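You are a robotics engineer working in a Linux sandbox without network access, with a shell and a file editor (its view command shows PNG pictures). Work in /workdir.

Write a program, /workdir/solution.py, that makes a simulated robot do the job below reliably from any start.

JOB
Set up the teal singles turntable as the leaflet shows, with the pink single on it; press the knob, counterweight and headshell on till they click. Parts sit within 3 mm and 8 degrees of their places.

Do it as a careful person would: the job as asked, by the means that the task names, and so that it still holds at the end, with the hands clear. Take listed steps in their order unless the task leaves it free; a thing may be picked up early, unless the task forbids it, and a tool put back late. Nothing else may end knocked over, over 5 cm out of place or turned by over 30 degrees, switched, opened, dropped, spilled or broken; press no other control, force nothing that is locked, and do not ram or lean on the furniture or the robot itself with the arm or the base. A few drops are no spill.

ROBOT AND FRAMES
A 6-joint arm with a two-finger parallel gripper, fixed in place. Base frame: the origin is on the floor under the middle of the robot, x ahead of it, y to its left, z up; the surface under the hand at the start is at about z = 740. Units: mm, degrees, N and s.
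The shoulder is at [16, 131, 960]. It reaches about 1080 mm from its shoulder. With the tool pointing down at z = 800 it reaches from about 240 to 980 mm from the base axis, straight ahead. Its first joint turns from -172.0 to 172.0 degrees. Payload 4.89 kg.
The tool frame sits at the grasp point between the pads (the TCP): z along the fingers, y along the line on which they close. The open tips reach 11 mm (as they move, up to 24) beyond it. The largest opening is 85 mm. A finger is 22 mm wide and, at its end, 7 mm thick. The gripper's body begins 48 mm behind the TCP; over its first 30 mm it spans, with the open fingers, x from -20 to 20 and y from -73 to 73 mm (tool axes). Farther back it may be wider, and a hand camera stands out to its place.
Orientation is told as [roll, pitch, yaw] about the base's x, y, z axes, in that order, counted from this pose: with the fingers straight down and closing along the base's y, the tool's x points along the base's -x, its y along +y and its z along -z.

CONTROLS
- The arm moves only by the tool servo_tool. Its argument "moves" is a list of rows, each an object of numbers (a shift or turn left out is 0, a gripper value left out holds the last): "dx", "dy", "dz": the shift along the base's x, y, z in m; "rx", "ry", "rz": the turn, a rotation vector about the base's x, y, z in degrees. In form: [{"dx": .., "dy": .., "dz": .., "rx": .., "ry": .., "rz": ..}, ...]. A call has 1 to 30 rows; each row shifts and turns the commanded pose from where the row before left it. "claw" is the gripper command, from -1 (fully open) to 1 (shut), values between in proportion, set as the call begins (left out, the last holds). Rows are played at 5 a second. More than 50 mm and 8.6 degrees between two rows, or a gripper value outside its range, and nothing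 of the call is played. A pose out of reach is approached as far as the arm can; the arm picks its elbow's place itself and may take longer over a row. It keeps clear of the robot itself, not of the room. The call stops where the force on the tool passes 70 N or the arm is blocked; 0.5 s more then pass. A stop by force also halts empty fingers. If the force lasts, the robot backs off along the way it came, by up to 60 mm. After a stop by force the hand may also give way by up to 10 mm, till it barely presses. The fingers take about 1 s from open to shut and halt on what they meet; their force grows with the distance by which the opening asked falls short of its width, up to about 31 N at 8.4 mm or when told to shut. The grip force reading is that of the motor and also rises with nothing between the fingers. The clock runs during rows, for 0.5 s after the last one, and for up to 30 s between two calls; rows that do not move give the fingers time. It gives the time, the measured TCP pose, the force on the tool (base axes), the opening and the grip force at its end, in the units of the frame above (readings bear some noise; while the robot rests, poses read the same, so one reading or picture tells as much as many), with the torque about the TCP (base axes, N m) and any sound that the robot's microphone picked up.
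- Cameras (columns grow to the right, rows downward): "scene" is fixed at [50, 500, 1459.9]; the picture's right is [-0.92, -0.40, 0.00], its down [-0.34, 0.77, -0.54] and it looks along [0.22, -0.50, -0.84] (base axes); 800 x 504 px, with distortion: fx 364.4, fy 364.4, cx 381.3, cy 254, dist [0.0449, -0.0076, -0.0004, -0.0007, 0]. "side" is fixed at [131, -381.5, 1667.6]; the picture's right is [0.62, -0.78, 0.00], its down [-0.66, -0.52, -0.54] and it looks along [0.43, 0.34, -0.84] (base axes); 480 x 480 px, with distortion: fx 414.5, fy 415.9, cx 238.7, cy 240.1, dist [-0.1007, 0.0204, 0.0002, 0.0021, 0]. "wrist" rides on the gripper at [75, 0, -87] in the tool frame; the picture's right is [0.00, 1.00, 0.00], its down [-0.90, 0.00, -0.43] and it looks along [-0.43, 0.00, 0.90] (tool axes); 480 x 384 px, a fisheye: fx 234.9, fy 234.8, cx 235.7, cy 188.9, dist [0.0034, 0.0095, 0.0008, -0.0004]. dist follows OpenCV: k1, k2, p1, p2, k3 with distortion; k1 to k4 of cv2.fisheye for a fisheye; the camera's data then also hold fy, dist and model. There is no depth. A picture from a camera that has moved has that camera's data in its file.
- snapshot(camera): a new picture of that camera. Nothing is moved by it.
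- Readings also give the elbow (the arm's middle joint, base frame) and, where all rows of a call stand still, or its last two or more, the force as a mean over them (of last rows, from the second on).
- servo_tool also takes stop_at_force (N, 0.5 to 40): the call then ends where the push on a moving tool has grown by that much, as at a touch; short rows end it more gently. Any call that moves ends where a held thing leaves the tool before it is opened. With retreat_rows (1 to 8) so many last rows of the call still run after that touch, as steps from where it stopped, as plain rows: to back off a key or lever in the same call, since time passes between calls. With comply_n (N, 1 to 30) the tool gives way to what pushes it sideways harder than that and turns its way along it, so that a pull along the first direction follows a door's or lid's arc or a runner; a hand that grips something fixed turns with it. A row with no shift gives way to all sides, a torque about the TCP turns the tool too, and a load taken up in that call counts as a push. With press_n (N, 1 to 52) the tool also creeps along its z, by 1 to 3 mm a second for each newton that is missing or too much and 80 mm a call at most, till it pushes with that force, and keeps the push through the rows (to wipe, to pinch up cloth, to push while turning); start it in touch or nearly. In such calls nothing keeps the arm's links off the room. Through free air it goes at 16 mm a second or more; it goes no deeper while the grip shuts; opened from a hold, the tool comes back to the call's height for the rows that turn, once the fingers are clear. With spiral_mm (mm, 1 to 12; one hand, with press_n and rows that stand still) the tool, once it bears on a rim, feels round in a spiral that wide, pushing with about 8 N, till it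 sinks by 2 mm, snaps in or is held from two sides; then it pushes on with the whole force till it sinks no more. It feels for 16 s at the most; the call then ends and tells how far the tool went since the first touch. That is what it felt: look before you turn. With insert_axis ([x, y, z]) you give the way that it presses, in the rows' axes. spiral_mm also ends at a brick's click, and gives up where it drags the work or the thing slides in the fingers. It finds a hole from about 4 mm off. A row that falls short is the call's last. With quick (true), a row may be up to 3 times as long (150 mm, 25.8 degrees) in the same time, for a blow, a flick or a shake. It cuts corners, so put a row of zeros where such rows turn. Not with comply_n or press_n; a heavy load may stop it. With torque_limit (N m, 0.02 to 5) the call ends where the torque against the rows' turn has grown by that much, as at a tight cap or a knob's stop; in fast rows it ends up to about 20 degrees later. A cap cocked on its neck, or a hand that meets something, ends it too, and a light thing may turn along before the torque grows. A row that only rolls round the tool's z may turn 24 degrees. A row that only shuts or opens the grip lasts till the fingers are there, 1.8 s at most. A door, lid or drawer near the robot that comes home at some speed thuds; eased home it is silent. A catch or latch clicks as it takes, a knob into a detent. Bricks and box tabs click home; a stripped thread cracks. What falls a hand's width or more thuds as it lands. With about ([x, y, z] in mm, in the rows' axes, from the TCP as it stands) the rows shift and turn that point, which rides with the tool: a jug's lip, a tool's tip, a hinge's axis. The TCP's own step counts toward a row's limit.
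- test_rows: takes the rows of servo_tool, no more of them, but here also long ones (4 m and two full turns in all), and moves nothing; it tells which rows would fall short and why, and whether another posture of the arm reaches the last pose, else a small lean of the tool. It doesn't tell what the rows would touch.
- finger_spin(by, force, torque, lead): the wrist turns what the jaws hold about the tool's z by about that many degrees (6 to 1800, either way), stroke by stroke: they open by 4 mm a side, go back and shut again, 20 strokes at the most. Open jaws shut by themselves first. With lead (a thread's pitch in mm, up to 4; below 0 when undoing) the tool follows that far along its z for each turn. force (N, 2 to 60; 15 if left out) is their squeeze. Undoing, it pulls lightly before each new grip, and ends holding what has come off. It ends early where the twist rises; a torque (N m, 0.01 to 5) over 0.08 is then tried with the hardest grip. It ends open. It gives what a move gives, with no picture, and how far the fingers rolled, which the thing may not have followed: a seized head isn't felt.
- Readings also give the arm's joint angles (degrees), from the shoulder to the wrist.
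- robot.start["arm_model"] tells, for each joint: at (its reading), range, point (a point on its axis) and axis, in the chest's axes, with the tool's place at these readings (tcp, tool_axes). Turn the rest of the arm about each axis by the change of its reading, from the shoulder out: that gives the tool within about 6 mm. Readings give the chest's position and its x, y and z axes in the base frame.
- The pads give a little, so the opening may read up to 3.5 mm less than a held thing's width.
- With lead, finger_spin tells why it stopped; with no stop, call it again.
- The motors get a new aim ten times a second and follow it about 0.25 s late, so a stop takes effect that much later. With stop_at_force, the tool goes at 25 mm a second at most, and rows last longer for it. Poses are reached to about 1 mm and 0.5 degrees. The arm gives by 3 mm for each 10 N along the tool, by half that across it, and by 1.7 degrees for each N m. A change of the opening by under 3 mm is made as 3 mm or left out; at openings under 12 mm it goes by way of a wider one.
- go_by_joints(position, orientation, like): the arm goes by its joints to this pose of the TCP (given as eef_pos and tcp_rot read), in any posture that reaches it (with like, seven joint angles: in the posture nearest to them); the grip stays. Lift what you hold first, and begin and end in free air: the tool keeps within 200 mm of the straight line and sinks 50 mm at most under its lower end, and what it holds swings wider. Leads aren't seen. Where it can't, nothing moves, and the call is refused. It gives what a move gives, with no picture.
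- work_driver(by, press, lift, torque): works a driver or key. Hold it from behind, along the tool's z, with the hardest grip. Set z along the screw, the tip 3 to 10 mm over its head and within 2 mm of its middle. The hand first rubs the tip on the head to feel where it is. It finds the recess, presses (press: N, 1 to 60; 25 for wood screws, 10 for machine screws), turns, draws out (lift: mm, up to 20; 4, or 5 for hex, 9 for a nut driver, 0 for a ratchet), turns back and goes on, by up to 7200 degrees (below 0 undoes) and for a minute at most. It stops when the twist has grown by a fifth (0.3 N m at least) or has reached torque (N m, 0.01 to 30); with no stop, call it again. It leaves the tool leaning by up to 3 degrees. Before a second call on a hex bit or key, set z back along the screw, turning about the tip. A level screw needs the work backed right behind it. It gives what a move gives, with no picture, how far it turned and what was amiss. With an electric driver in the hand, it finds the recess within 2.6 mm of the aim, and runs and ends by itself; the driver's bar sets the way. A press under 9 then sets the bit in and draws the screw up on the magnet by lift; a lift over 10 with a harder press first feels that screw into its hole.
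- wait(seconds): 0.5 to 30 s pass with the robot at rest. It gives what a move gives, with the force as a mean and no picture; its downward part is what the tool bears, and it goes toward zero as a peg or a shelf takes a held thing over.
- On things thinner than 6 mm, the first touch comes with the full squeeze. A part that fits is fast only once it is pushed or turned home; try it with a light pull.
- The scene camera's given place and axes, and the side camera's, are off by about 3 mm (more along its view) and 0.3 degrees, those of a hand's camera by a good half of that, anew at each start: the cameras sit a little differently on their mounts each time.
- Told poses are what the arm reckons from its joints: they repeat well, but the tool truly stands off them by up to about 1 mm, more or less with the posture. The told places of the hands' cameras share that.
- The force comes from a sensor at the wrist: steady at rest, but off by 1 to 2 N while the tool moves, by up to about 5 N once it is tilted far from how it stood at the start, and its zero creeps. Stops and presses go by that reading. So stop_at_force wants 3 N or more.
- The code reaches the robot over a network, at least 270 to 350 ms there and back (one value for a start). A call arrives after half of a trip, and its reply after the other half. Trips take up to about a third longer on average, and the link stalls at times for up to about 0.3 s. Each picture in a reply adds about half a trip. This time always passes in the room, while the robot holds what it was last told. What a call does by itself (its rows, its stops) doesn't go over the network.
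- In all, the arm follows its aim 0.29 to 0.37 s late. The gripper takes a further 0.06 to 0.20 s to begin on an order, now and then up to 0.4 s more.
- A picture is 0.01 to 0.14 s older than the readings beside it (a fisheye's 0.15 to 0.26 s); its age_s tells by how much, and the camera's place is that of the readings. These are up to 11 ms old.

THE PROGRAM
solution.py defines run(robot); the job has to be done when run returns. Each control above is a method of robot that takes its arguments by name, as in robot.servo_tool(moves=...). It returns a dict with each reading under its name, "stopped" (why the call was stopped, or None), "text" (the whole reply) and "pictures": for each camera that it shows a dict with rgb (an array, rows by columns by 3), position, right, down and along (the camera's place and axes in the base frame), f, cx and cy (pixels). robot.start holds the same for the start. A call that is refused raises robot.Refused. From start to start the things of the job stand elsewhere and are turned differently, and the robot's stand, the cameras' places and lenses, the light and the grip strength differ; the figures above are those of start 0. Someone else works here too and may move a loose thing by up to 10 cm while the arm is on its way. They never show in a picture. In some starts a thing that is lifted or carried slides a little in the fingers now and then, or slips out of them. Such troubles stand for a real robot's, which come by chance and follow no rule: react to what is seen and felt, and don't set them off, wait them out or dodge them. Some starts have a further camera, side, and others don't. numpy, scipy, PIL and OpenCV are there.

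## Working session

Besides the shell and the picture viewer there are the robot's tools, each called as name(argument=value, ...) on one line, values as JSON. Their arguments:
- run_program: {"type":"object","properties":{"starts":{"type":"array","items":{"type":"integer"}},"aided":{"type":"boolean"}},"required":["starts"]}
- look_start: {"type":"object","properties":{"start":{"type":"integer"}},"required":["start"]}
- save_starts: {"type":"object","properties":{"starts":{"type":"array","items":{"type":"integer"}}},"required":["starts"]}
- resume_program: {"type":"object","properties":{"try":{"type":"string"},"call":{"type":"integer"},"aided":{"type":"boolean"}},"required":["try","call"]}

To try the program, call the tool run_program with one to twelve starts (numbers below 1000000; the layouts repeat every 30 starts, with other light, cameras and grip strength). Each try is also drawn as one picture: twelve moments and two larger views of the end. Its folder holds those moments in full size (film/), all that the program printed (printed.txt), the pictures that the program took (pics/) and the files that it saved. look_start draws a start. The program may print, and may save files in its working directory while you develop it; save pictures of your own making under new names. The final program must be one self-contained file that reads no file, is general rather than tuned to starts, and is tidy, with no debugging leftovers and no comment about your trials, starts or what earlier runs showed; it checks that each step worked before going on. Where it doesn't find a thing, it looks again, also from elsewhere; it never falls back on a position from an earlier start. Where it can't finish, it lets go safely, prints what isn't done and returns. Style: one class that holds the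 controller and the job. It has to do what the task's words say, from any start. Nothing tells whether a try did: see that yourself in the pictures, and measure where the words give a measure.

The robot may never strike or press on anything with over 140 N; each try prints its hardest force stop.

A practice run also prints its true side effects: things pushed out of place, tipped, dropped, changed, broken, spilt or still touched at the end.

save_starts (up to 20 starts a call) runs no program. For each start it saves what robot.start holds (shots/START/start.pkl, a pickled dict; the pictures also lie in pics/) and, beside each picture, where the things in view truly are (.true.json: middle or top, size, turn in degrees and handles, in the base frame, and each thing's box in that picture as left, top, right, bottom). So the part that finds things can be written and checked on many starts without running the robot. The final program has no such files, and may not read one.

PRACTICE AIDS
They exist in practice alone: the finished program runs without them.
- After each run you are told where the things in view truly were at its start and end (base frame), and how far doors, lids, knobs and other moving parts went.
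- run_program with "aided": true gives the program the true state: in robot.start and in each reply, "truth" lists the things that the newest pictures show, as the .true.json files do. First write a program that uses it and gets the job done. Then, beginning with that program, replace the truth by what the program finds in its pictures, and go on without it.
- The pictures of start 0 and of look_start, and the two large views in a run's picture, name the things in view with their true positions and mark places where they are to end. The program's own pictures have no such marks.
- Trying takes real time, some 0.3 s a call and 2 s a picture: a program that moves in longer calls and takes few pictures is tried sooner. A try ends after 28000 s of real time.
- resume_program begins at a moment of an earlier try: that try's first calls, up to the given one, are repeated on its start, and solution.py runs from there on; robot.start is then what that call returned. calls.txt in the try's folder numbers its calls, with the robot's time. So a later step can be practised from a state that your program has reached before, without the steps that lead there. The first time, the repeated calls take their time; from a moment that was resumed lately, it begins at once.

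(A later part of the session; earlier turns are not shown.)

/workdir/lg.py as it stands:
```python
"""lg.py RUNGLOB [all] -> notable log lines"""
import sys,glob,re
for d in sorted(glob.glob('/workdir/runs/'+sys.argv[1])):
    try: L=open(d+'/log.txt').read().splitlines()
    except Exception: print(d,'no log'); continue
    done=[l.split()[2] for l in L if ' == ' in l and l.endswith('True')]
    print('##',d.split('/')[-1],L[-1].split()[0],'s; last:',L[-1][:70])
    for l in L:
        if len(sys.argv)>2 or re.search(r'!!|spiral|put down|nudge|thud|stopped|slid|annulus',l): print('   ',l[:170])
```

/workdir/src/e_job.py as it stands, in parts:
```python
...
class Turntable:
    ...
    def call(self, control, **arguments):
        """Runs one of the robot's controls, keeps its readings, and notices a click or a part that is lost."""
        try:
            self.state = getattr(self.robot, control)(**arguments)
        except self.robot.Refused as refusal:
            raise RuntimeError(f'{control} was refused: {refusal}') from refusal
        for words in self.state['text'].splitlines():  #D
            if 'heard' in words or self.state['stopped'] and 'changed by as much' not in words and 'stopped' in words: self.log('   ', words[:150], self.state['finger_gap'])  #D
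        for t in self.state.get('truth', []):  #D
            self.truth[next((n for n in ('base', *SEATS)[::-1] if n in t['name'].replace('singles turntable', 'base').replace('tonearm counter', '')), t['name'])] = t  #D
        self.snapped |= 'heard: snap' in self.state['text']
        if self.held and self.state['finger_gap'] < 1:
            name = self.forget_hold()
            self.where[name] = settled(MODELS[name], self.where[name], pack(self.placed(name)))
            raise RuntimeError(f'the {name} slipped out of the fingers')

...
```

run_program(starts=[0,8,15,24,2,18], aided=true)

```text
start 0: the program crashed; ended at 3 s after 2 calls; force stops 0; side effects: none; picture: runs/015_start0/film.png
truly, at the start (base frame, mm): singles turntable middle [718.0, 38.0, 794.0], turned -5.0 degrees; spindle hub middle [625.0, 405.0, 782.0], turned -90.0 degrees; drive wheel middle [618.0, 463.0, 755.0], turned -141.0 degrees; small platter middle [770.0, 335.0, 758.0], turned -82.0 degrees; centre adapter middle [572.0, 212.0, 756.0], turned -32.0 degrees; pink vinyl single middle [772.0, -250.0, 796.0], turned -90.0 degrees; short tonearm middle [609.0, -393.0, 752.0], turned 98.0 degrees; red headshell middle [580.0, -254.0, 758.0], turned -10.0 degrees; tonearm counterweight middle [582.0, -155.0, 763.0], turned 0.0 degrees; cream speed knob middle [511.0, -304.0, 748.0], turned -46.0 degrees
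truly, at the end (base frame, mm): singles turntable middle [718.0, 38.0, 794.0], turned -5.0 degrees; spindle hub middle [625.0, 405.0, 782.0], turned -90.0 degrees; drive wheel middle [618.0, 463.0, 755.0], turned -141.0 degrees; small platter middle [770.0, 335.0, 758.0], turned -82.0 degrees; centre adapter middle [572.0, 212.0, 756.0], turned -32.0 degrees; pink vinyl single middle [772.0, -250.0, 796.0], turned -90.0 degrees; short tonearm middle [609.0, -393.0, 752.0], turned 98.0 degrees; red headshell middle [580.0, -254.0, 758.0], turned -10.0 degrees; tonearm counterweight middle [582.0, -155.0, 763.0], turned 0.0 degrees; cream speed knob middle [511.0, -304.0, 748.0], turned -46.0 degrees; beige felt board middle [710.0, 50.0, 770.0], turned -90.0 degrees
Traceback (most recent call last):
  File "solution.py", line 1721, in run
    Turntable(robot).run()
    ~~~~~~~~~~~~~~~~~~~~^^
  File "solution.py", line 1709, in run
    self.persist(self.survey)
    ~~~~~~~~~~~~^^^^^^^^^^^^^
  File "solution.py", line 1701, in persist
    return step(*arguments)
  File "solution.py", line 1308, in survey
    self.find_board()
    ~~~~~~~~~~~~~~~^^
  File "solution.py", line 1276, in find_board
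    picture = self.picture()
  File "solution.py", line 1225, in picture
    self.pictures.append(dict(tool=self.tool, gap=self.state['finger_gap'], where=dict(self.where), mount=self.mount, white=self.white, fitted=list(self.fitted), held=self.held and (self.held.name, self.held.T), hold=self.held and dict(vars(self.held)), truth=dict(self.truth)))  #D
                                   ^^^^^^^^^
  File "solution.py", line 1129, in tool
    R = Rotation.from_euler('xyz', self.state['tcp_rot'], degrees=True).as_matrix()
                                   ~~~~~~~~~~^^^^^^^^^^^
KeyError: 'tcp_rot'

start 8: the program crashed; ended at 3 s after 2 calls; force stops 0; side effects: none; picture: runs/015_start8/film.png
truly, at the start (base frame, mm): singles turntable middle [713.0, 132.0, 794.0], turned 89.0 degrees; spindle hub middle [624.0, 524.0, 768.0], turned -133.0 degrees; drive wheel middle [571.0, 422.0, 755.0], turned 48.0 degrees; small platter middle [770.0, 382.0, 758.0], turned -82.0 degrees; centre adapter middle [550.0, 160.0, 756.0], turned -171.0 degrees; pink vinyl single middle [770.0, -203.0, 796.0], turned -90.0 degrees; short tonearm middle [644.0, -352.0, 749.0], turned 1.0 degrees; red headshell middle [577.0, -206.0, 758.0], turned -10.0 degrees; tonearm counterweight middle [580.0, -107.0, 763.0], turned 0.0 degrees; cream speed knob middle [624.0, -141.0, 758.0], turned -48.0 degrees
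truly, at the end (base frame, mm): singles turntable middle [713.0, 132.0, 794.0], turned 89.0 degrees; spindle hub middle [624.0, 524.0, 768.0], turned -133.0 degrees; drive wheel middle [571.0, 422.0, 755.0], turned 48.0 degrees; small platter middle [770.0, 382.0, 758.0], turned -82.0 degrees; centre adapter middle [550.0, 160.0, 756.0], turned -171.0 degrees; pink vinyl single middle [770.0, -203.0, 796.0], turned -90.0 degrees; short tonearm middle [644.0, -352.0, 749.0], turned 1.0 degrees; red headshell middle [577.0, -206.0, 758.0], turned -10.0 degrees; tonearm counterweight middle [580.0, -107.0, 763.0], turned 0.0 degrees; cream speed knob middle [624.0, -141.0, 758.0], turned -48.0 degrees; beige felt board middle [709.0, 97.0, 770.0], turned -90.0 degrees
Traceback (most recent call last):
  File "solution.py", line 1721, in run
    Turntable(robot).run()
    ~~~~~~~~~~~~~~~~~~~~^^
  File "solution.py", line 1709, in run
    self.persist(self.survey)
    ~~~~~~~~~~~~^^^^^^^^^^^^^
  File "solution.py", line 1701, in persist
    return step(*arguments)
  File "solution.py", line 1308, in survey
    self.find_board()
    ~~~~~~~~~~~~~~~^^
  File "solution.py", line 1276, in find_board
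    picture = self.picture()
  File "solution.py", line 1225, in picture
    self.pictures.append(dict(tool=self.tool, gap=self.state['finger_gap'], where=dict(self.where), mount=self.mount, white=self.white, fitted=list(self.fitted), held=self.held and (self.held.name, self.held.T), hold=self.held and dict(vars(self.held)), truth=dict(self.truth)))  #D
                                   ^^^^^^^^^
  File "solution.py", line 1129, in tool
    R = Rotation.from_euler('xyz', self.state['tcp_rot'], degrees=True).as_matrix()
                                   ~~~~~~~~~~^^^^^^^^^^^
KeyError: 'tcp_rot'

start 15: the program crashed; ended at 3 s after 2 calls; force stops 0; side effects: none; picture: runs/015_start15/film.png
truly, at the start (base frame, mm): singles turntable middle [840.0, 50.0, 794.0], turned -90.0 degrees; spindle hub middle [777.0, 505.0, 761.0], turned -102.0 degrees; drive wheel middle [630.0, 354.0, 745.0], turned -92.0 degrees; small platter middle [920.0, 335.0, 758.0], turned -82.0 degrees; centre adapter middle [733.0, 238.0, 756.0], turned -107.0 degrees; pink vinyl single middle [922.0, -250.0, 796.0], turned -90.0 degrees; short tonearm middle [772.0, -386.0, 749.0], turned -7.0 degrees; red headshell middle [730.0, -254.0, 758.0], turned -10.0 degrees; tonearm counterweight middle [732.0, -155.0, 763.0], turned 0.0 degrees; cream speed knob middle [674.0, -363.0, 748.0], turned 116.0 degrees
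truly, at the end (base frame, mm): singles turntable middle [840.0, 50.0, 794.0], turned -90.0 degrees; spindle hub middle [777.0, 505.0, 761.0], turned -102.0 degrees; drive wheel middle [630.0, 354.0, 745.0], turned -92.0 degrees; small platter middle [920.0, 335.0, 758.0], turned -82.0 degrees; centre adapter middle [733.0, 238.0, 756.0], turned -107.0 degrees; pink vinyl single middle [922.0, -250.0, 796.0], turned -90.0 degrees; short tonearm middle [772.0, -386.0, 749.0], turned -7.0 degrees; red headshell middle [730.0, -254.0, 758.0], turned -10.0 degrees; tonearm counterweight middle [732.0, -155.0, 763.0], turned 0.0 degrees; cream speed knob middle [674.0, -363.0, 748.0], turned 116.0 degrees
Traceback (most recent call last):
  File "solution.py", line 1721, in run
    Turntable(robot).run()
    ~~~~~~~~~~~~~~~~~~~~^^
  File "solution.py", line 1709, in run
    self.persist(self.survey)
    ~~~~~~~~~~~~^^^^^^^^^^^^^
  File "solution.py", line 1701, in persist
    return step(*arguments)
  File "solution.py", line 1308, in survey
    self.find_board()
    ~~~~~~~~~~~~~~~^^
  File "solution.py", line 1276, in find_board
    picture = self.picture()
  File "solution.py", line 1225, in picture
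    self.pictures.append(dict(tool=self.tool, gap=self.state['finger_gap'], where=dict(self.where), mount=self.mount, white=self.white, fitted=list(self.fitted), held=self.held and (self.held.name, self.held.T), hold=self.held and dict(vars(self.held)), truth=dict(self.truth)))  #D
                                   ^^^^^^^^^
  File "solution.py", line 1129, in tool
    R = Rotation.from_euler('xyz', self.state['tcp_rot'], degrees=True).as_matrix()
                                   ~~~~~~~~~~^^^^^^^^^^^
KeyError: 'tcp_rot'

start 24: the program crashed; ended at 3 s after 2 calls; force stops 0; side effects: none; picture: runs/015_start24/film.png
truly, at the start (base frame, mm): singles turntable middle [795.0, -53.0, 794.0], turned -2.0 degrees; spindle hub middle [725.0, 355.0, 782.0], turned -90.0 degrees; drive wheel middle [714.0, 426.0, 752.0], turned -8.0 degrees; small platter middle [870.0, 285.0, 758.0], turned -82.0 degrees; centre adapter middle [662.0, 119.0, 756.0], turned -173.0 degrees; pink vinyl single middle [872.0, -300.0, 796.0], turned -90.0 degrees; short tonearm middle [775.0, -441.0, 752.0], turned 101.0 degrees; red headshell middle [680.0, -304.0, 758.0], turned -10.0 degrees; tonearm counterweight middle [682.0, -205.0, 763.0], turned 0.0 degrees; cream speed knob middle [616.0, -277.0, 751.0], turned -89.0 degrees
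truly, at the end (base frame, mm): singles turntable middle [795.0, -53.0, 794.0], turned -2.0 degrees; spindle hub middle [725.0, 355.0, 782.0], turned -90.0 degrees; drive wheel middle [714.0, 426.0, 752.0], turned -8.0 degrees; small platter middle [870.0, 285.0, 758.0], turned -82.0 degrees; centre adapter middle [662.0, 119.0, 756.0], turned -173.0 degrees; pink vinyl single middle [872.0, -300.0, 796.0], turned -90.0 degrees; short tonearm middle [775.0, -441.0, 752.0], turned 101.0 degrees; red headshell middle [680.0, -304.0, 758.0], turned -10.0 degrees; tonearm counterweight middle [682.0, -205.0, 763.0], turned 0.0 degrees; cream speed knob middle [616.0, -277.0, 751.0], turned -89.0 degrees
Traceback (most recent call last):
  File "solution.py", line 1721, in run
    Turntable(robot).run()
    ~~~~~~~~~~~~~~~~~~~~^^
  File "solution.py", line 1709, in run
    self.persist(self.survey)
    ~~~~~~~~~~~~^^^^^^^^^^^^^
  File "solution.py", line 1701, in persist
    return step(*arguments)
  File "solution.py", line 1308, in survey
    self.find_board()
    ~~~~~~~~~~~~~~~^^
  File "solution.py", line 1276, in find_board
    picture = self.picture()
  File "solution.py", line 1225, in picture
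    self.pictures.append(dict(tool=self.tool, gap=self.state['finger_gap'], where=dict(self.where), mount=self.mount, white=self.white, fitted=list(self.fitted), held=self.held and (self.held.name, self.held.T), hold=self.held and dict(vars(self.held)), truth=dict(self.truth)))  #D
                                   ^^^^^^^^^
  File "solution.py", line 1129, in tool
    R = Rotation.from_euler('xyz', self.state['tcp_rot'], degrees=True).as_matrix()
                                   ~~~~~~~~~~^^^^^^^^^^^
KeyError: 'tcp_rot'

start 2: the program crashed; ended at 3 s after 2 calls; force stops 0; side effects: none; picture: runs/015_start2/film.png
truly, at the start (base frame, mm): singles turntable middle [840.0, 50.0, 794.0], turned -90.0 degrees; spindle hub middle [775.0, 405.0, 782.0], turned -90.0 degrees; drive wheel middle [719.0, 322.0, 755.0], turned -175.0 degrees; small platter middle [920.0, 335.0, 758.0], turned -82.0 degrees; centre adapter middle [747.0, 246.0, 756.0], turned -112.0 degrees; pink vinyl single middle [922.0, -250.0, 796.0], turned -90.0 degrees; short tonearm middle [730.0, -393.0, 759.0], turned 15.0 degrees; red headshell middle [730.0, -254.0, 758.0], turned -10.0 degrees; tonearm counterweight middle [732.0, -155.0, 763.0], turned 0.0 degrees; cream speed knob middle [677.0, -185.0, 748.0], turned 140.0 degrees
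truly, at the end (base frame, mm): singles turntable middle [840.0, 50.0, 794.0], turned -90.0 degrees; spindle hub middle [775.0, 405.0, 782.0], turned -90.0 degrees; drive wheel middle [719.0, 322.0, 755.0], turned -175.0 degrees; small platter middle [920.0, 335.0, 758.0], turned -82.0 degrees; centre adapter middle [747.0, 246.0, 756.0], turned -112.0 degrees; pink vinyl single middle [922.0, -250.0, 796.0], turned -90.0 degrees; short tonearm middle [730.0, -393.0, 759.0], turned 15.0 degrees; red headshell middle [730.0, -254.0, 758.0], turned -10.0 degrees; tonearm counterweight middle [732.0, -155.0, 763.0], turned 0.0 degrees; cream speed knob middle [677.0, -185.0, 748.0], turned 140.0 degrees
Traceback (most recent call last):
  File "solution.py", line 1721, in run
    Turntable(robot).run()
    ~~~~~~~~~~~~~~~~~~~~^^
  File "solution.py", line 1709, in run
    self.persist(self.survey)
    ~~~~~~~~~~~~^^^^^^^^^^^^^
  File "solution.py", line 1701, in persist
    return step(*arguments)
  File "solution.py", line 1308, in survey
    self.find_board()
    ~~~~~~~~~~~~~~~^^
  File "solution.py", line 1276, in find_board
    picture = self.picture()
  File "solution.py", line 1225, in picture
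    self.pictures.append(dict(tool=self.tool, gap=self.state['finger_gap'], where=dict(self.where), mount=self.mount, white=self.white, fitted=list(self.fitted), held=self.held and (self.held.name, self.held.T), hold=self.held and dict(vars(self.held)), truth=dict(self.truth)))  #D
                                   ^^^^^^^^^
  File "solution.py", line 1129, in tool
    R = Rotation.from_euler('xyz', self.state['tcp_rot'], degrees=True).as_matrix()
                                   ~~~~~~~~~~^^^^^^^^^^^
KeyError: 'tcp_rot'

start 18: the program crashed; ended at 3 s after 2 calls; force stops 0; side effects: none; picture: runs/015_start18/film.png
truly, at the start (base frame, mm): singles turntable middle [830.0, -69.0, 794.0], turned 174.0 degrees; spindle hub middle [739.0, 301.0, 771.0], turned -71.0 degrees; drive wheel middle [632.0, 176.0, 751.0], turned -112.0 degrees; small platter middle [870.0, 185.0, 758.0], turned -82.0 degrees; centre adapter middle [635.0, 57.0, 755.0], turned 129.0 degrees; pink vinyl single middle [872.0, -400.0, 796.0], turned -90.0 degrees; short tonearm middle [642.0, -581.0, 752.0], turned -65.0 degrees; red headshell middle [680.0, -404.0, 758.0], turned -10.0 degrees; tonearm counterweight middle [682.0, -305.0, 763.0], turned 0.0 degrees; cream speed knob middle [745.0, -538.0, 748.0], turned -16.0 degrees
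truly, at the end (base frame, mm): singles turntable middle [830.0, -69.0, 794.0], turned 174.0 degrees; spindle hub middle [739.0, 301.0, 771.0], turned -71.0 degrees; drive wheel middle [632.0, 176.0, 751.0], turned -112.0 degrees; small platter middle [870.0, 185.0, 758.0], turned -82.0 degrees; centre adapter middle [635.0, 57.0, 755.0], turned 129.0 degrees; pink vinyl single middle [872.0, -400.0, 796.0], turned -90.0 degrees; short tonearm middle [642.0, -581.0, 752.0], turned -65.0 degrees; red headshell middle [680.0, -404.0, 758.0], turned -10.0 degrees; tonearm counterweight middle [682.0, -305.0, 763.0], turned 0.0 degrees; cream speed knob middle [745.0, -538.0, 748.0], turned -16.0 degrees
Traceback (most recent call last):
  File "solution.py", line 1721, in run
    Turntable(robot).run()
    ~~~~~~~~~~~~~~~~~~~~^^
  File "solution.py", line 1709, in run
    self.persist(self.survey)
    ~~~~~~~~~~~~^^^^^^^^^^^^^
  File "solution.py", line 1701, in persist
    return step(*arguments)
  File "solution.py", line 1308, in survey
    self.find_board()
    ~~~~~~~~~~~~~~~^^
  File "solution.py", line 1276, in find_board
    picture = self.picture()
  File "solution.py", line 1225, in picture
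    self.pictures.append(dict(tool=self.tool, gap=self.state['finger_gap'], where=dict(self.where), mount=self.mount, white=self.white, fitted=list(self.fitted), held=self.held and (self.held.name, self.held.T), hold=self.held and dict(vars(self.held)), truth=dict(self.truth)))  #D
                                   ^^^^^^^^^
  File "solution.py", line 1129, in tool
    R = Rotation.from_euler('xyz', self.state['tcp_rot'], degrees=True).as_matrix()
                                   ~~~~~~~~~~^^^^^^^^^^^
KeyError: 'tcp_rot'
```

```bash
cd /workdir && sed -i "s/self.state = getattr(self.robot, control)(\*\*arguments)/self.state = {**self.state, **getattr(self.robot, control)(**arguments)}/" src/e_job.py && python build.py
```

```text
1721 lines
```

run_program(starts=[15], aided=true)

```text
start 15: the program ran to its end; ended at 722 s after 336 calls; force stops 0; side effects: none; picture: runs/016_start15/film.png
truly, at the start (base frame, mm): singles turntable middle [840.0, 50.0, 794.0], turned -90.0 degrees; spindle hub middle [777.0, 505.0, 761.0], turned -102.0 degrees; drive wheel middle [630.0, 354.0, 745.0], turned -92.0 degrees; small platter middle [920.0, 335.0, 758.0], turned -82.0 degrees; centre adapter middle [733.0, 238.0, 756.0], turned -107.0 degrees; pink vinyl single middle [922.0, -250.0, 796.0], turned -90.0 degrees; short tonearm middle [772.0, -386.0, 749.0], turned -7.0 degrees; red headshell middle [730.0, -254.0, 758.0], turned -10.0 degrees; tonearm counterweight middle [732.0, -155.0, 763.0], turned 0.0 degrees; cream speed knob middle [674.0, -363.0, 748.0], turned 116.0 degrees
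truly, at the end (base frame, mm): singles turntable middle [840.0, 50.0, 794.0], turned -90.0 degrees; spindle hub middle [840.0, 90.0, 796.0], turned 43.0 degrees; drive wheel middle [895.0, 90.0, 795.0], turned -121.0 degrees; small platter middle [840.0, 90.0, 802.0], turned -90.0 degrees; centre adapter middle [839.0, 90.0, 816.0], turned -153.0 degrees; pink vinyl single middle [839.0, 90.0, 811.0], turned -70.0 degrees; short tonearm middle [848.0, -45.0, 822.0], turned -91.0 degrees; red headshell middle [759.0, -44.0, 829.0], turned -91.0 degrees; tonearm counterweight middle [919.0, -45.0, 833.0], turned 90.0 degrees; cream speed knob middle [754.0, -8.0, 798.0], turned 117.0 degrees; beige felt board middle [860.0, 50.0, 770.0], turned -90.0 degrees; turntable leaflet middle [1147.0, 69.0, 873.0], turned -90.0 degrees
```

```bash
cd /workdir && python lg.py 016_start15 && grep -E "hold|loose|==|short|gap|plan" runs/016_start15/log.txt | cut -c1-170
```

```text
## 016_start15 714 s; last: 714 == single [ 0.2 -0.4 -0.4] True
    160 put down hub [587. 438. 758.]
75 == wheel [-264.1 -264.9  -50.7] False
75 plan wheel 2.1 w30 tilt 0
94   gap 30.1 for 30 force [0.0, -0.2, -0.1]
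98   hold wheel p15 by [-0.3  0.4 -0.1] [0.  0.1 0. ] s0.83 t0.40 e0.47 sh1.00 err [0.5 0.4 0.5] tt0
98   loose wheel p15 by [-0.4  0.5 -0. ] [0.  0.1 0. ] s0.83 t0.40 e0.47 sh1.00 err [0.5 0.4 0.5] tt0
106   short -0.7 off [ 0.2 -0.1 -0.7] [-0.6, -0.1, 2.2]
106   short -0.7 off [ 0.2 -0.1 -0.7] [-0.6, -0.1, 2.2]
122 == wheel [ 0.3 -0.4 -0.2] True
136 == hub [-411.9  -62.4  -28.4] False
136 plan hub 6.2 w49.4 tilt 62
158   gap 49.9 for 49.4 force [0.7, -0.1, 2.8]
188 == hub [-347.4 -254.4  -33.8] False
188 plan hub 1.4 w6.8 tilt 37
207   gap 6.7 for 6.8 force [-0.4, 0.1, 2.5]
214   hold hub p27 by [-0.2  0.2  0.1] [ 0.1 -0.5 -0. ] s0.67 t0.33 e0.41 sh0.70 err [ 0.   0.5 -0.4] tt0
214   loose hub p27 by [-0.4  0.2  0.4] [ 0.1 -1.5 -0. ] s0.68 t0.33 e0.41 sh0.70 err [-0.3  0.6 -0.2] tt0
226   short -0.2 off [ 0.   0.  -0.2] [-0.5, -0.1, 2.2]
226   short -0.2 off [ 0.   0.  -0.2] [-0.5, -0.1, 2.2]
244 == hub [-0.2  0.2  0.7] True
254 == platter [-244.7   79.8  -44.8] False
254 plan platter 0.4 w55 tilt 4
272   gap 55.2 for 55 force [-1.0, -0.6, 1.0]
276   hold platter p35 by [0.4 0.2 0. ] [ 0.1 -0.  -0.1] s0.76 t0.61 e0.48 sh0.87 err [ 0.3  0.7 -0.3] tt0
276   loose platter p35 by [0.4 0.2 0.1] [ 0.1  0.  -0.1] s0.76 t0.61 e0.48 sh0.87 err [ 0.3  0.7 -0.3] tt0
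288   short -0.5 off [ 0.5 -0.  -0.5] [-0.7, -0.6, 0.0]
288   short -0.5 off [ 0.5 -0.  -0.5] [-0.7, -0.6, 0.0]
304 == platter [-0.1  0.5 -0.4] True
318 == knob [355.7 -79.4 -50. ] False
318 plan knob 1.0 w22 tilt 2
336   gap 22.1 for 22 force [-0.3, 0.2, 0.3]
340   hold knob p43 by [-0.9  0.1 -0.1] [0.  0.3 0. ] s0.50 t0.60 e0.27 sh1.00 err [-0.1  0.6  1. ] tt2
340   loose knob p43 by [-2.2  0.2  1.6] [0.  1.2 0. ] s0.62 t0.60 e0.32 sh1.00 err [-1.4  0.6  2.7] tt2
348   short 0.9 off [ 0.2 -0.5  0.9] [-0.2, -1.1, 1.0]
348   short 0.9 off [ 0.2 -0.5  0.9] [-0.2, -1.1, 1.0]
350   short 0.5 off [ 0.4 -0.5  0.5] [-1.6, -0.3, 7.7]
351   short 0.4 off [ 0.6 -0.6  0.4] [-3.5, 0.2, 12.6]
353   short -0.3 off [ 0.8 -0.6 -0.3] [-4.6, 0.0, 15.7]
386 == adapter [-147.7 -107.4  -60.2] False
386 plan adapter 3.0 w37.4 tilt 0
407   gap 37.1 for 37.4 force [-0.5, -0.3, -0.4]
412   hold adapter p51 by [-0.   0.6  0.2] [ 0.   0.6 -0. ] s1.05 t0.64 e0.46 sh1.00 err [ 1.1  0.7 -0.2] tt0
412   loose adapter p51 by [-1.1  0.6  1.8] [-0.  -0.5 -0. ] s1.11 t0.68 e0.47 sh1.00 err [-0.   0.7  1.4] tt0
420   short 0.1 off [ 0.3 -0.1  0.1] [-0.5, -0.1, 2.6]
420   short 0.1 off [ 0.3 -0.1  0.1] [-0.5, -0.1, 2.6]
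436 == adapter [ 0.   0.4 -0.3] True
449 == tonearm [327.1 -73.5 -49.3] False
449 plan tonearm 7.1 w21.0 tilt 31
468   gap 22.1 for 21.0 force [-1.3, -0.6, -0.9]
476   hold tonearm p59 by [ 1.3  0.1 -0.2] [-0.2 -0.3  0. ] s0.68 t0.28 e0.33 sh1.00 err [1.1 0.  0.9] tt1
476   loose tonearm p59 by [ 1.8  0.1 -1. ] [-0.1 -0.   0.1] s0.79 t0.29 e0.36 sh1.00 err [1.6 0.  0.1] tt1
488   short 0.8 off [-0.2 -0.3  0.8] [1.0, -0.7, 5.6]
488   short 0.8 off [-0.2 -0.3  0.8] [1.0, -0.7, 5.6]
507 == tonearm [ 0.3 -0.5  0.1] True
521 == headshell [195.5 -40.7 -73.4] False
521 plan headshell 0.5 w15.8 tilt 1
539   gap 16.0 for 15.8 force [-0.8, -0.4, 0.0]
544   hold headshell p67 by [0.5 0.4 0.1] [ 0.1 -0.1  0.1] s0.33 t0.09 e0.41 sh1.00 err [ 1.4  0.9 -0.2] tt91
544   loose headshell p67 by [0.1 0.4 0.7] [ 0.1 -0.4  0.1] s0.36 t0.09 e0.42 sh1.00 err [1.  0.9 0.4] tt91
553   short -0.7 off [ 0.7  0.4 -0.9] [-4.9, -1.3, -0.1]
584 == weight [ 110.6   71.1 -186.7] False
584 plan weight 0.6 w25.6 tilt 1
604   gap 25.9 for 25.6 force [-0.1, -0.6, -0.1]
611   hold weight p75 by [-1.   0.4 -0.2] [-0.  -0.2  0. ] s0.46 t-0.53 e0.50 sh1.00 err [0.1 0.6 0.2] tt89
611   loose weight p75 by [-0.5  0.4 -1. ] [-0.  -0.6  0. ] s0.50 t-0.53 e0.53 sh1.00 err [ 0.5  0.6 -0.6] tt89
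622   short -0.3 off [-0.3 -0.3 -0.2] [0.9, -0.7, -1.0]
649 == single [340.1  82.2 -14.8] False
649 plan single {'cost': np.float64(1.5147546128234508), 'yaw': -10, 'pitch': 14, 'wrist': -1, 'roll': 90} {'cost': np.float64(0.18657538564931136), 'yaw': 10, 'pitch': 3
677   gap 3.2 for 2 force [-0.5, -1.0, 2.4]
692   gap 1.6 force [-1.0, -0.9, 2.0] off [-0.3  0.3  0.1]
714 == single [ 0.2 -0.4 -0.4] True
```

View /workdir/runs/016_start15/film.png

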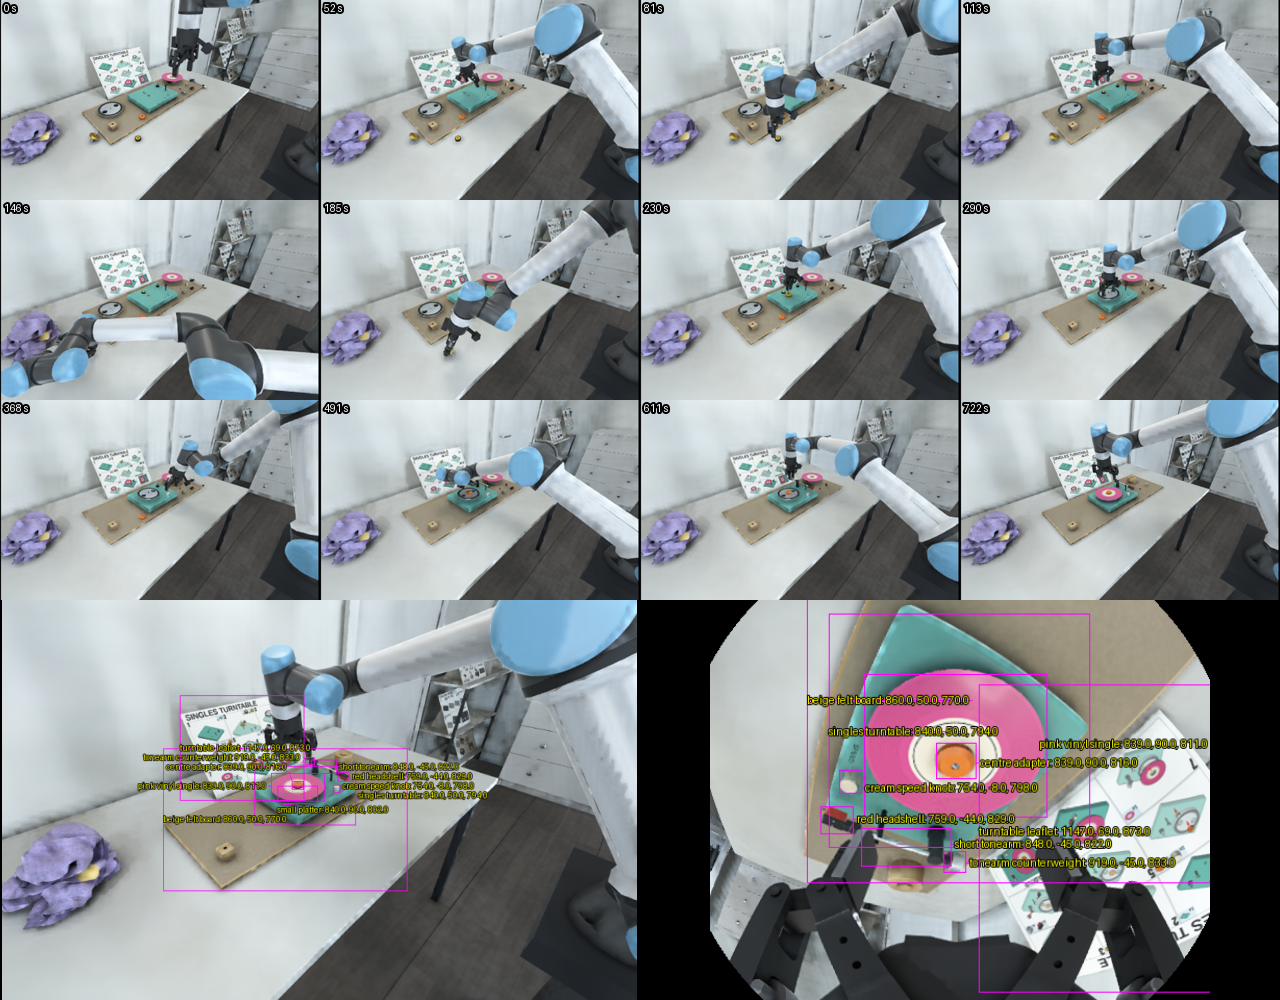

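run_program(starts=[68,84,62,78,70,76,87,89], aided=true)

```text
start 68: the program ran to its end; ended at 734 s after 327 calls; force stops 0; side effects: none; picture: runs/017_start68/film.png
truly, at the start (base frame, mm): singles turntable middle [713.0, 132.0, 794.0], turned 89.0 degrees; spindle hub middle [624.0, 524.0, 768.0], turned -133.0 degrees; drive wheel middle [571.0, 422.0, 755.0], turned 48.0 degrees; small platter middle [770.0, 382.0, 758.0], turned -82.0 degrees; centre adapter middle [550.0, 160.0, 756.0], turned -171.0 degrees; pink vinyl single middle [770.0, -203.0, 796.0], turned -90.0 degrees; short tonearm middle [644.0, -352.0, 749.0], turned 1.0 degrees; red headshell middle [577.0, -206.0, 758.0], turned -10.0 degrees; tonearm counterweight middle [580.0, -107.0, 763.0], turned 0.0 degrees; cream speed knob middle [624.0, -141.0, 758.0], turned -48.0 degrees
truly, at the end (base frame, mm): singles turntable middle [713.0, 132.0, 794.0], turned 89.0 degrees; spindle hub middle [713.0, 92.0, 796.0], turned -163.0 degrees; drive wheel middle [658.0, 93.0, 795.0], turned 30.0 degrees; small platter middle [713.0, 92.0, 802.0], turned -91.0 degrees; centre adapter middle [713.0, 93.0, 816.0], turned 158.0 degrees; pink vinyl single middle [713.0, 93.0, 811.0], turned -80.0 degrees; short tonearm middle [706.0, 228.0, 822.0], turned 89.0 degrees; red headshell middle [795.0, 227.0, 829.0], turned 89.0 degrees; tonearm counterweight middle [635.0, 229.0, 833.0], turned -90.0 degrees; cream speed knob middle [800.0, 189.0, 798.0], turned -19.0 degrees; beige felt board middle [709.0, 97.0, 770.0], turned -90.0 degrees; turntable leaflet middle [999.0, 35.0, 873.0], turned -89.0 degrees

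start 84: the program ran to its end; ended at 789 s after 341 calls; force stops 0; side effects: none; picture: runs/017_start84/film.png
truly, at the start (base frame, mm): singles turntable middle [795.0, -53.0, 794.0], turned -2.0 degrees; spindle hub middle [725.0, 355.0, 782.0], turned -90.0 degrees; drive wheel middle [714.0, 426.0, 752.0], turned -8.0 degrees; small platter middle [870.0, 285.0, 758.0], turned -82.0 degrees; centre adapter middle [662.0, 119.0, 756.0], turned -173.0 degrees; pink vinyl single middle [872.0, -300.0, 796.0], turned -90.0 degrees; short tonearm middle [775.0, -441.0, 752.0], turned 101.0 degrees; red headshell middle [680.0, -304.0, 758.0], turned -10.0 degrees; tonearm counterweight middle [682.0, -205.0, 763.0], turned 0.0 degrees; cream speed knob middle [616.0, -277.0, 751.0], turned -89.0 degrees; beige felt board middle [810.0, 0.0, 770.0], turned -90.0 degrees
truly, at the end (base frame, mm): singles turntable middle [794.0, -52.0, 794.0], turned -2.0 degrees; spindle hub middle [755.0, -52.0, 796.0], turned -123.0 degrees; small platter middle [755.0, -52.0, 802.0], turned 179.0 degrees; centre adapter middle [754.0, -51.0, 816.0], turned -173.0 degrees; pink vinyl single middle [754.0, -51.0, 811.0], turned -110.0 degrees; short tonearm middle [890.0, -48.0, 822.0], turned -1.0 degrees; red headshell middle [888.0, -136.0, 829.0], turned -1.0 degrees; tonearm counterweight middle [891.0, 24.0, 833.0], turned 179.0 degrees; cream speed knob middle [850.0, -140.0, 798.0], turned 150.0 degrees; beige felt board middle [810.0, 0.0, 770.0], turned -90.0 degrees; turntable leaflet middle [1104.0, 51.0, 873.0], turned -90.0 degrees

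start 62: the program ran to its end; ended at 771 s after 351 calls; force stops 0; side effects: none; picture: runs/017_start62/film.png
truly, at the start (base frame, mm): singles turntable middle [840.0, 50.0, 794.0], turned -90.0 degrees; spindle hub middle [775.0, 405.0, 782.0], turned -90.0 degrees; drive wheel middle [719.0, 322.0, 755.0], turned -175.0 degrees; small platter middle [920.0, 335.0, 758.0], turned -82.0 degrees; centre adapter middle [747.0, 246.0, 756.0], turned -112.0 degrees; pink vinyl single middle [922.0, -250.0, 796.0], turned -90.0 degrees; short tonearm middle [730.0, -393.0, 759.0], turned 15.0 degrees; red headshell middle [730.0, -254.0, 758.0], turned -10.0 degrees; tonearm counterweight middle [732.0, -155.0, 763.0], turned 0.0 degrees; cream speed knob middle [677.0, -185.0, 748.0], turned 140.0 degrees; beige felt board middle [860.0, 50.0, 770.0], turned -90.0 degrees
truly, at the end (base frame, mm): singles turntable middle [840.0, 50.0, 794.0], turned -90.0 degrees; spindle hub middle [840.0, 90.0, 796.0], turned -121.0 degrees; drive wheel middle [895.0, 90.0, 795.0], turned 157.0 degrees; small platter middle [840.0, 90.0, 802.0], turned -90.0 degrees; centre adapter middle [840.0, 90.0, 816.0], turned -128.0 degrees; pink vinyl single middle [839.0, 90.0, 811.0], turned -90.0 degrees; short tonearm middle [848.0, -45.0, 822.0], turned -90.0 degrees; red headshell middle [759.0, -44.0, 829.0], turned -90.0 degrees; tonearm counterweight middle [919.0, -45.0, 833.0], turned -91.0 degrees; cream speed knob middle [754.0, -8.0, 798.0], turned 144.0 degrees; beige felt board middle [860.0, 50.0, 770.0], turned -90.0 degrees; turntable leaflet middle [1161.0, 49.0, 873.0], turned -89.0 degrees

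start 78: the program ran to its end; ended at 933 s after 421 calls; force stops 0; side effects: none; picture: runs/017_start78/film.png
truly, at the start (base frame, mm): singles turntable middle [830.0, -69.0, 794.0], turned 174.0 degrees; spindle hub middle [739.0, 301.0, 771.0], turned -71.0 degrees; drive wheel middle [632.0, 176.0, 751.0], turned -112.0 degrees; small platter middle [870.0, 185.0, 758.0], turned -82.0 degrees; centre adapter middle [635.0, 57.0, 755.0], turned 129.0 degrees; pink vinyl single middle [872.0, -400.0, 796.0], turned -90.0 degrees; short tonearm middle [642.0, -581.0, 752.0], turned -65.0 degrees; red headshell middle [680.0, -404.0, 758.0], turned -10.0 degrees; tonearm counterweight middle [682.0, -305.0, 763.0], turned 0.0 degrees; cream speed knob middle [745.0, -538.0, 748.0], turned -16.0 degrees
truly, at the end (base frame, mm): singles turntable middle [830.0, -69.0, 794.0], turned 174.0 degrees; spindle hub middle [870.0, -73.0, 796.0], turned -86.0 degrees; drive wheel middle [864.0, -128.0, 795.0], turned -163.0 degrees; small platter middle [870.0, -74.0, 802.0], turned -7.0 degrees; centre adapter middle [870.0, -73.0, 816.0], turned 126.0 degrees; pink vinyl single middle [870.0, -72.0, 811.0], turned -110.0 degrees; short tonearm middle [735.0, -66.0, 822.0], turned 173.0 degrees; red headshell middle [746.0, 21.0, 829.0], turned 173.0 degrees; tonearm counterweight middle [727.0, -137.0, 833.0], turned -6.0 degrees; cream speed knob middle [782.0, 23.0, 798.0], turned 81.0 degrees; beige felt board middle [810.0, -100.0, 770.0], turned -90.0 degrees; turntable leaflet middle [1103.0, -64.0, 873.0], turned -89.0 degrees

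start 70: the program ran to its end; ended at 790 s after 371 calls; force stops 0; side effects: none; picture: runs/017_start70/film.png
truly, at the start (base frame, mm): singles turntable middle [770.0, -13.0, 794.0], turned 102.0 degrees; spindle hub middle [675.0, 355.0, 782.0], turned -90.0 degrees; drive wheel middle [643.0, 419.0, 755.0], turned -46.0 degrees; small platter middle [820.0, 285.0, 758.0], turned -82.0 degrees; centre adapter middle [601.0, 182.0, 756.0], turned -169.0 degrees; pink vinyl single middle [822.0, -300.0, 796.0], turned -90.0 degrees; short tonearm middle [683.0, -455.0, 749.0], turned -17.0 degrees; red headshell middle [630.0, -304.0, 758.0], turned -10.0 degrees; tonearm counterweight middle [632.0, -205.0, 763.0], turned 0.0 degrees; cream speed knob middle [581.0, -378.0, 753.0], turned 52.0 degrees; beige felt board middle [760.0, 0.0, 770.0], turned -90.0 degrees
truly, at the end (base frame, mm): singles turntable middle [770.0, -13.0, 794.0], turned 102.0 degrees; spindle hub middle [778.0, -52.0, 796.0], turned -121.0 degrees; drive wheel middle [725.0, -63.0, 795.0], turned -74.0 degrees; small platter middle [778.0, -52.0, 802.0], turned -78.0 degrees; centre adapter middle [779.0, -52.0, 816.0], turned 173.0 degrees; pink vinyl single middle [779.0, -52.0, 811.0], turned -80.0 degrees; short tonearm middle [743.0, 78.0, 822.0], turned 101.0 degrees; red headshell middle [830.0, 95.0, 829.0], turned 101.0 degrees; tonearm counterweight middle [673.0, 65.0, 833.0], turned -78.0 degrees; cream speed knob middle [843.0, 62.0, 798.0], turned 46.0 degrees; beige felt board middle [760.0, 0.0, 770.0], turned -90.0 degrees; turntable leaflet middle [1066.0, -46.0, 873.0], turned -90.0 degrees

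start 76: the program ran to its end; ended at 733 s after 346 calls; force stops 0; side effects: none; picture: runs/017_start76/film.png
truly, at the start (base frame, mm): singles turntable middle [698.0, -79.0, 794.0], turned 90.0 degrees; spindle hub middle [625.0, 305.0, 782.0], turned -90.0 degrees; drive wheel middle [543.0, 340.0, 755.0], turned -64.0 degrees; small platter middle [770.0, 235.0, 758.0], turned -82.0 degrees; centre adapter middle [543.0, -45.0, 756.0], turned 65.0 degrees; pink vinyl single middle [772.0, -350.0, 796.0], turned -90.0 degrees; short tonearm middle [513.0, -332.0, 749.0], turned -85.0 degrees; red headshell middle [580.0, -354.0, 758.0], turned -10.0 degrees; tonearm counterweight middle [582.0, -255.0, 763.0], turned 0.0 degrees; cream speed knob middle [552.0, -484.0, 748.0], turned -83.0 degrees; beige felt board middle [710.0, -50.0, 770.0], turned -90.0 degrees
truly, at the end (base frame, mm): singles turntable middle [698.0, -79.0, 794.0], turned 90.0 degrees; spindle hub middle [698.0, -118.0, 796.0], turned -133.0 degrees; drive wheel middle [643.0, -118.0, 795.0], turned -122.0 degrees; small platter middle [698.0, -118.0, 802.0], turned -90.0 degrees; centre adapter middle [697.0, -118.0, 816.0], turned 96.0 degrees; pink vinyl single middle [697.0, -118.0, 811.0], turned -80.0 degrees; short tonearm middle [690.0, 17.0, 822.0], turned 90.0 degrees; red headshell middle [779.0, 17.0, 829.0], turned 90.0 degrees; tonearm counterweight middle [619.0, 17.0, 833.0], turned -90.0 degrees; cream speed knob middle [784.0, -21.0, 798.0], turned -38.0 degrees; beige felt board middle [710.0, -50.0, 770.0], turned -90.0 degrees; turntable leaflet middle [1010.0, 11.0, 873.0], turned -90.0 degrees

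start 87: the program ran to its end; ended at 806 s after 350 calls; force stops 0; side effects: none; picture: runs/017_start87/film.png
truly, at the start (base frame, mm): singles turntable middle [703.0, 45.0, 794.0], turned 151.0 degrees; spindle hub middle [625.0, 405.0, 782.0], turned -90.0 degrees; drive wheel middle [550.0, 435.0, 755.0], turned 24.0 degrees; small platter middle [770.0, 335.0, 758.0], turned -82.0 degrees; centre adapter middle [529.0, 274.0, 753.0], turned 99.0 degrees; pink vinyl single middle [772.0, -250.0, 796.0], turned -90.0 degrees; short tonearm middle [647.0, -209.0, 762.0], turned 176.0 degrees; red headshell middle [580.0, -254.0, 758.0], turned -10.0 degrees; tonearm counterweight middle [582.0, -155.0, 763.0], turned 0.0 degrees; cream speed knob middle [518.0, -269.0, 748.0], turned 39.0 degrees; beige felt board middle [710.0, 50.0, 770.0], turned -90.0 degrees
truly, at the end (base frame, mm): singles turntable middle [700.0, 42.0, 794.0], turned 153.0 degrees; spindle hub middle [735.0, 24.0, 796.0], turned -126.0 degrees; drive wheel middle [710.0, -25.0, 795.0], turned 12.0 degrees; small platter middle [736.0, 24.0, 802.0], turned -28.0 degrees; centre adapter middle [735.0, 23.0, 816.0], turned 102.0 degrees; pink vinyl single middle [735.0, 23.0, 811.0], turned -70.0 degrees; short tonearm middle [612.0, 79.0, 822.0], turned 152.0 degrees; red headshell middle [654.0, 157.0, 829.0], turned 152.0 degrees; tonearm counterweight middle [579.0, 16.0, 833.0], turned -28.0 degrees; cream speed knob middle [688.0, 145.0, 798.0], turned 58.0 degrees; beige felt board middle [710.0, 49.0, 770.0], turned -90.0 degrees; turntable leaflet middle [1003.0, 61.0, 873.0], turned -88.0 degrees

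start 89: the program ran to its end; ended at 1388 s after 626 calls; force stops 0; side effects: none; picture: runs/017_start89/film.png
truly, at the start (base frame, mm): singles turntable middle [685.0, -50.0, 794.0], turned -90.0 degrees; spindle hub middle [632.0, 368.0, 778.0], turned -11.0 degrees; drive wheel middle [557.0, 224.0, 755.0], turned 179.0 degrees; small platter middle [768.0, 235.0, 758.0], turned -82.0 degrees; centre adapter middle [578.0, 147.0, 756.0], turned -150.0 degrees; pink vinyl single middle [765.0, -350.0, 796.0], turned -90.0 degrees; short tonearm middle [635.0, -336.0, 770.0], turned 0.0 degrees; red headshell middle [572.0, -353.0, 758.0], turned -10.0 degrees; tonearm counterweight middle [575.0, -254.0, 763.0], turned 0.0 degrees; cream speed knob middle [517.0, -360.0, 751.0], turned 90.0 degrees
truly, at the end (base frame, mm): singles turntable middle [685.0, -50.0, 794.0], turned -90.0 degrees; spindle hub middle [685.0, -10.0, 796.0], turned -52.0 degrees; drive wheel middle [741.0, -11.0, 795.0], turned 156.0 degrees; small platter middle [685.0, -10.0, 802.0], turned -91.0 degrees; centre adapter middle [685.0, -10.0, 816.0], turned -164.0 degrees; pink vinyl single middle [765.0, -351.0, 796.0], turned -90.0 degrees; short tonearm middle [693.0, -145.0, 822.0], turned -90.0 degrees; red headshell middle [604.0, -145.0, 829.0], turned -90.0 degrees; tonearm counterweight middle [1137.0, -252.0, 751.0], turned 0.0 degrees; cream speed knob middle [599.0, -107.0, 798.0], turned -47.0 degrees
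Not done: weight, single (the weight was not found).
```

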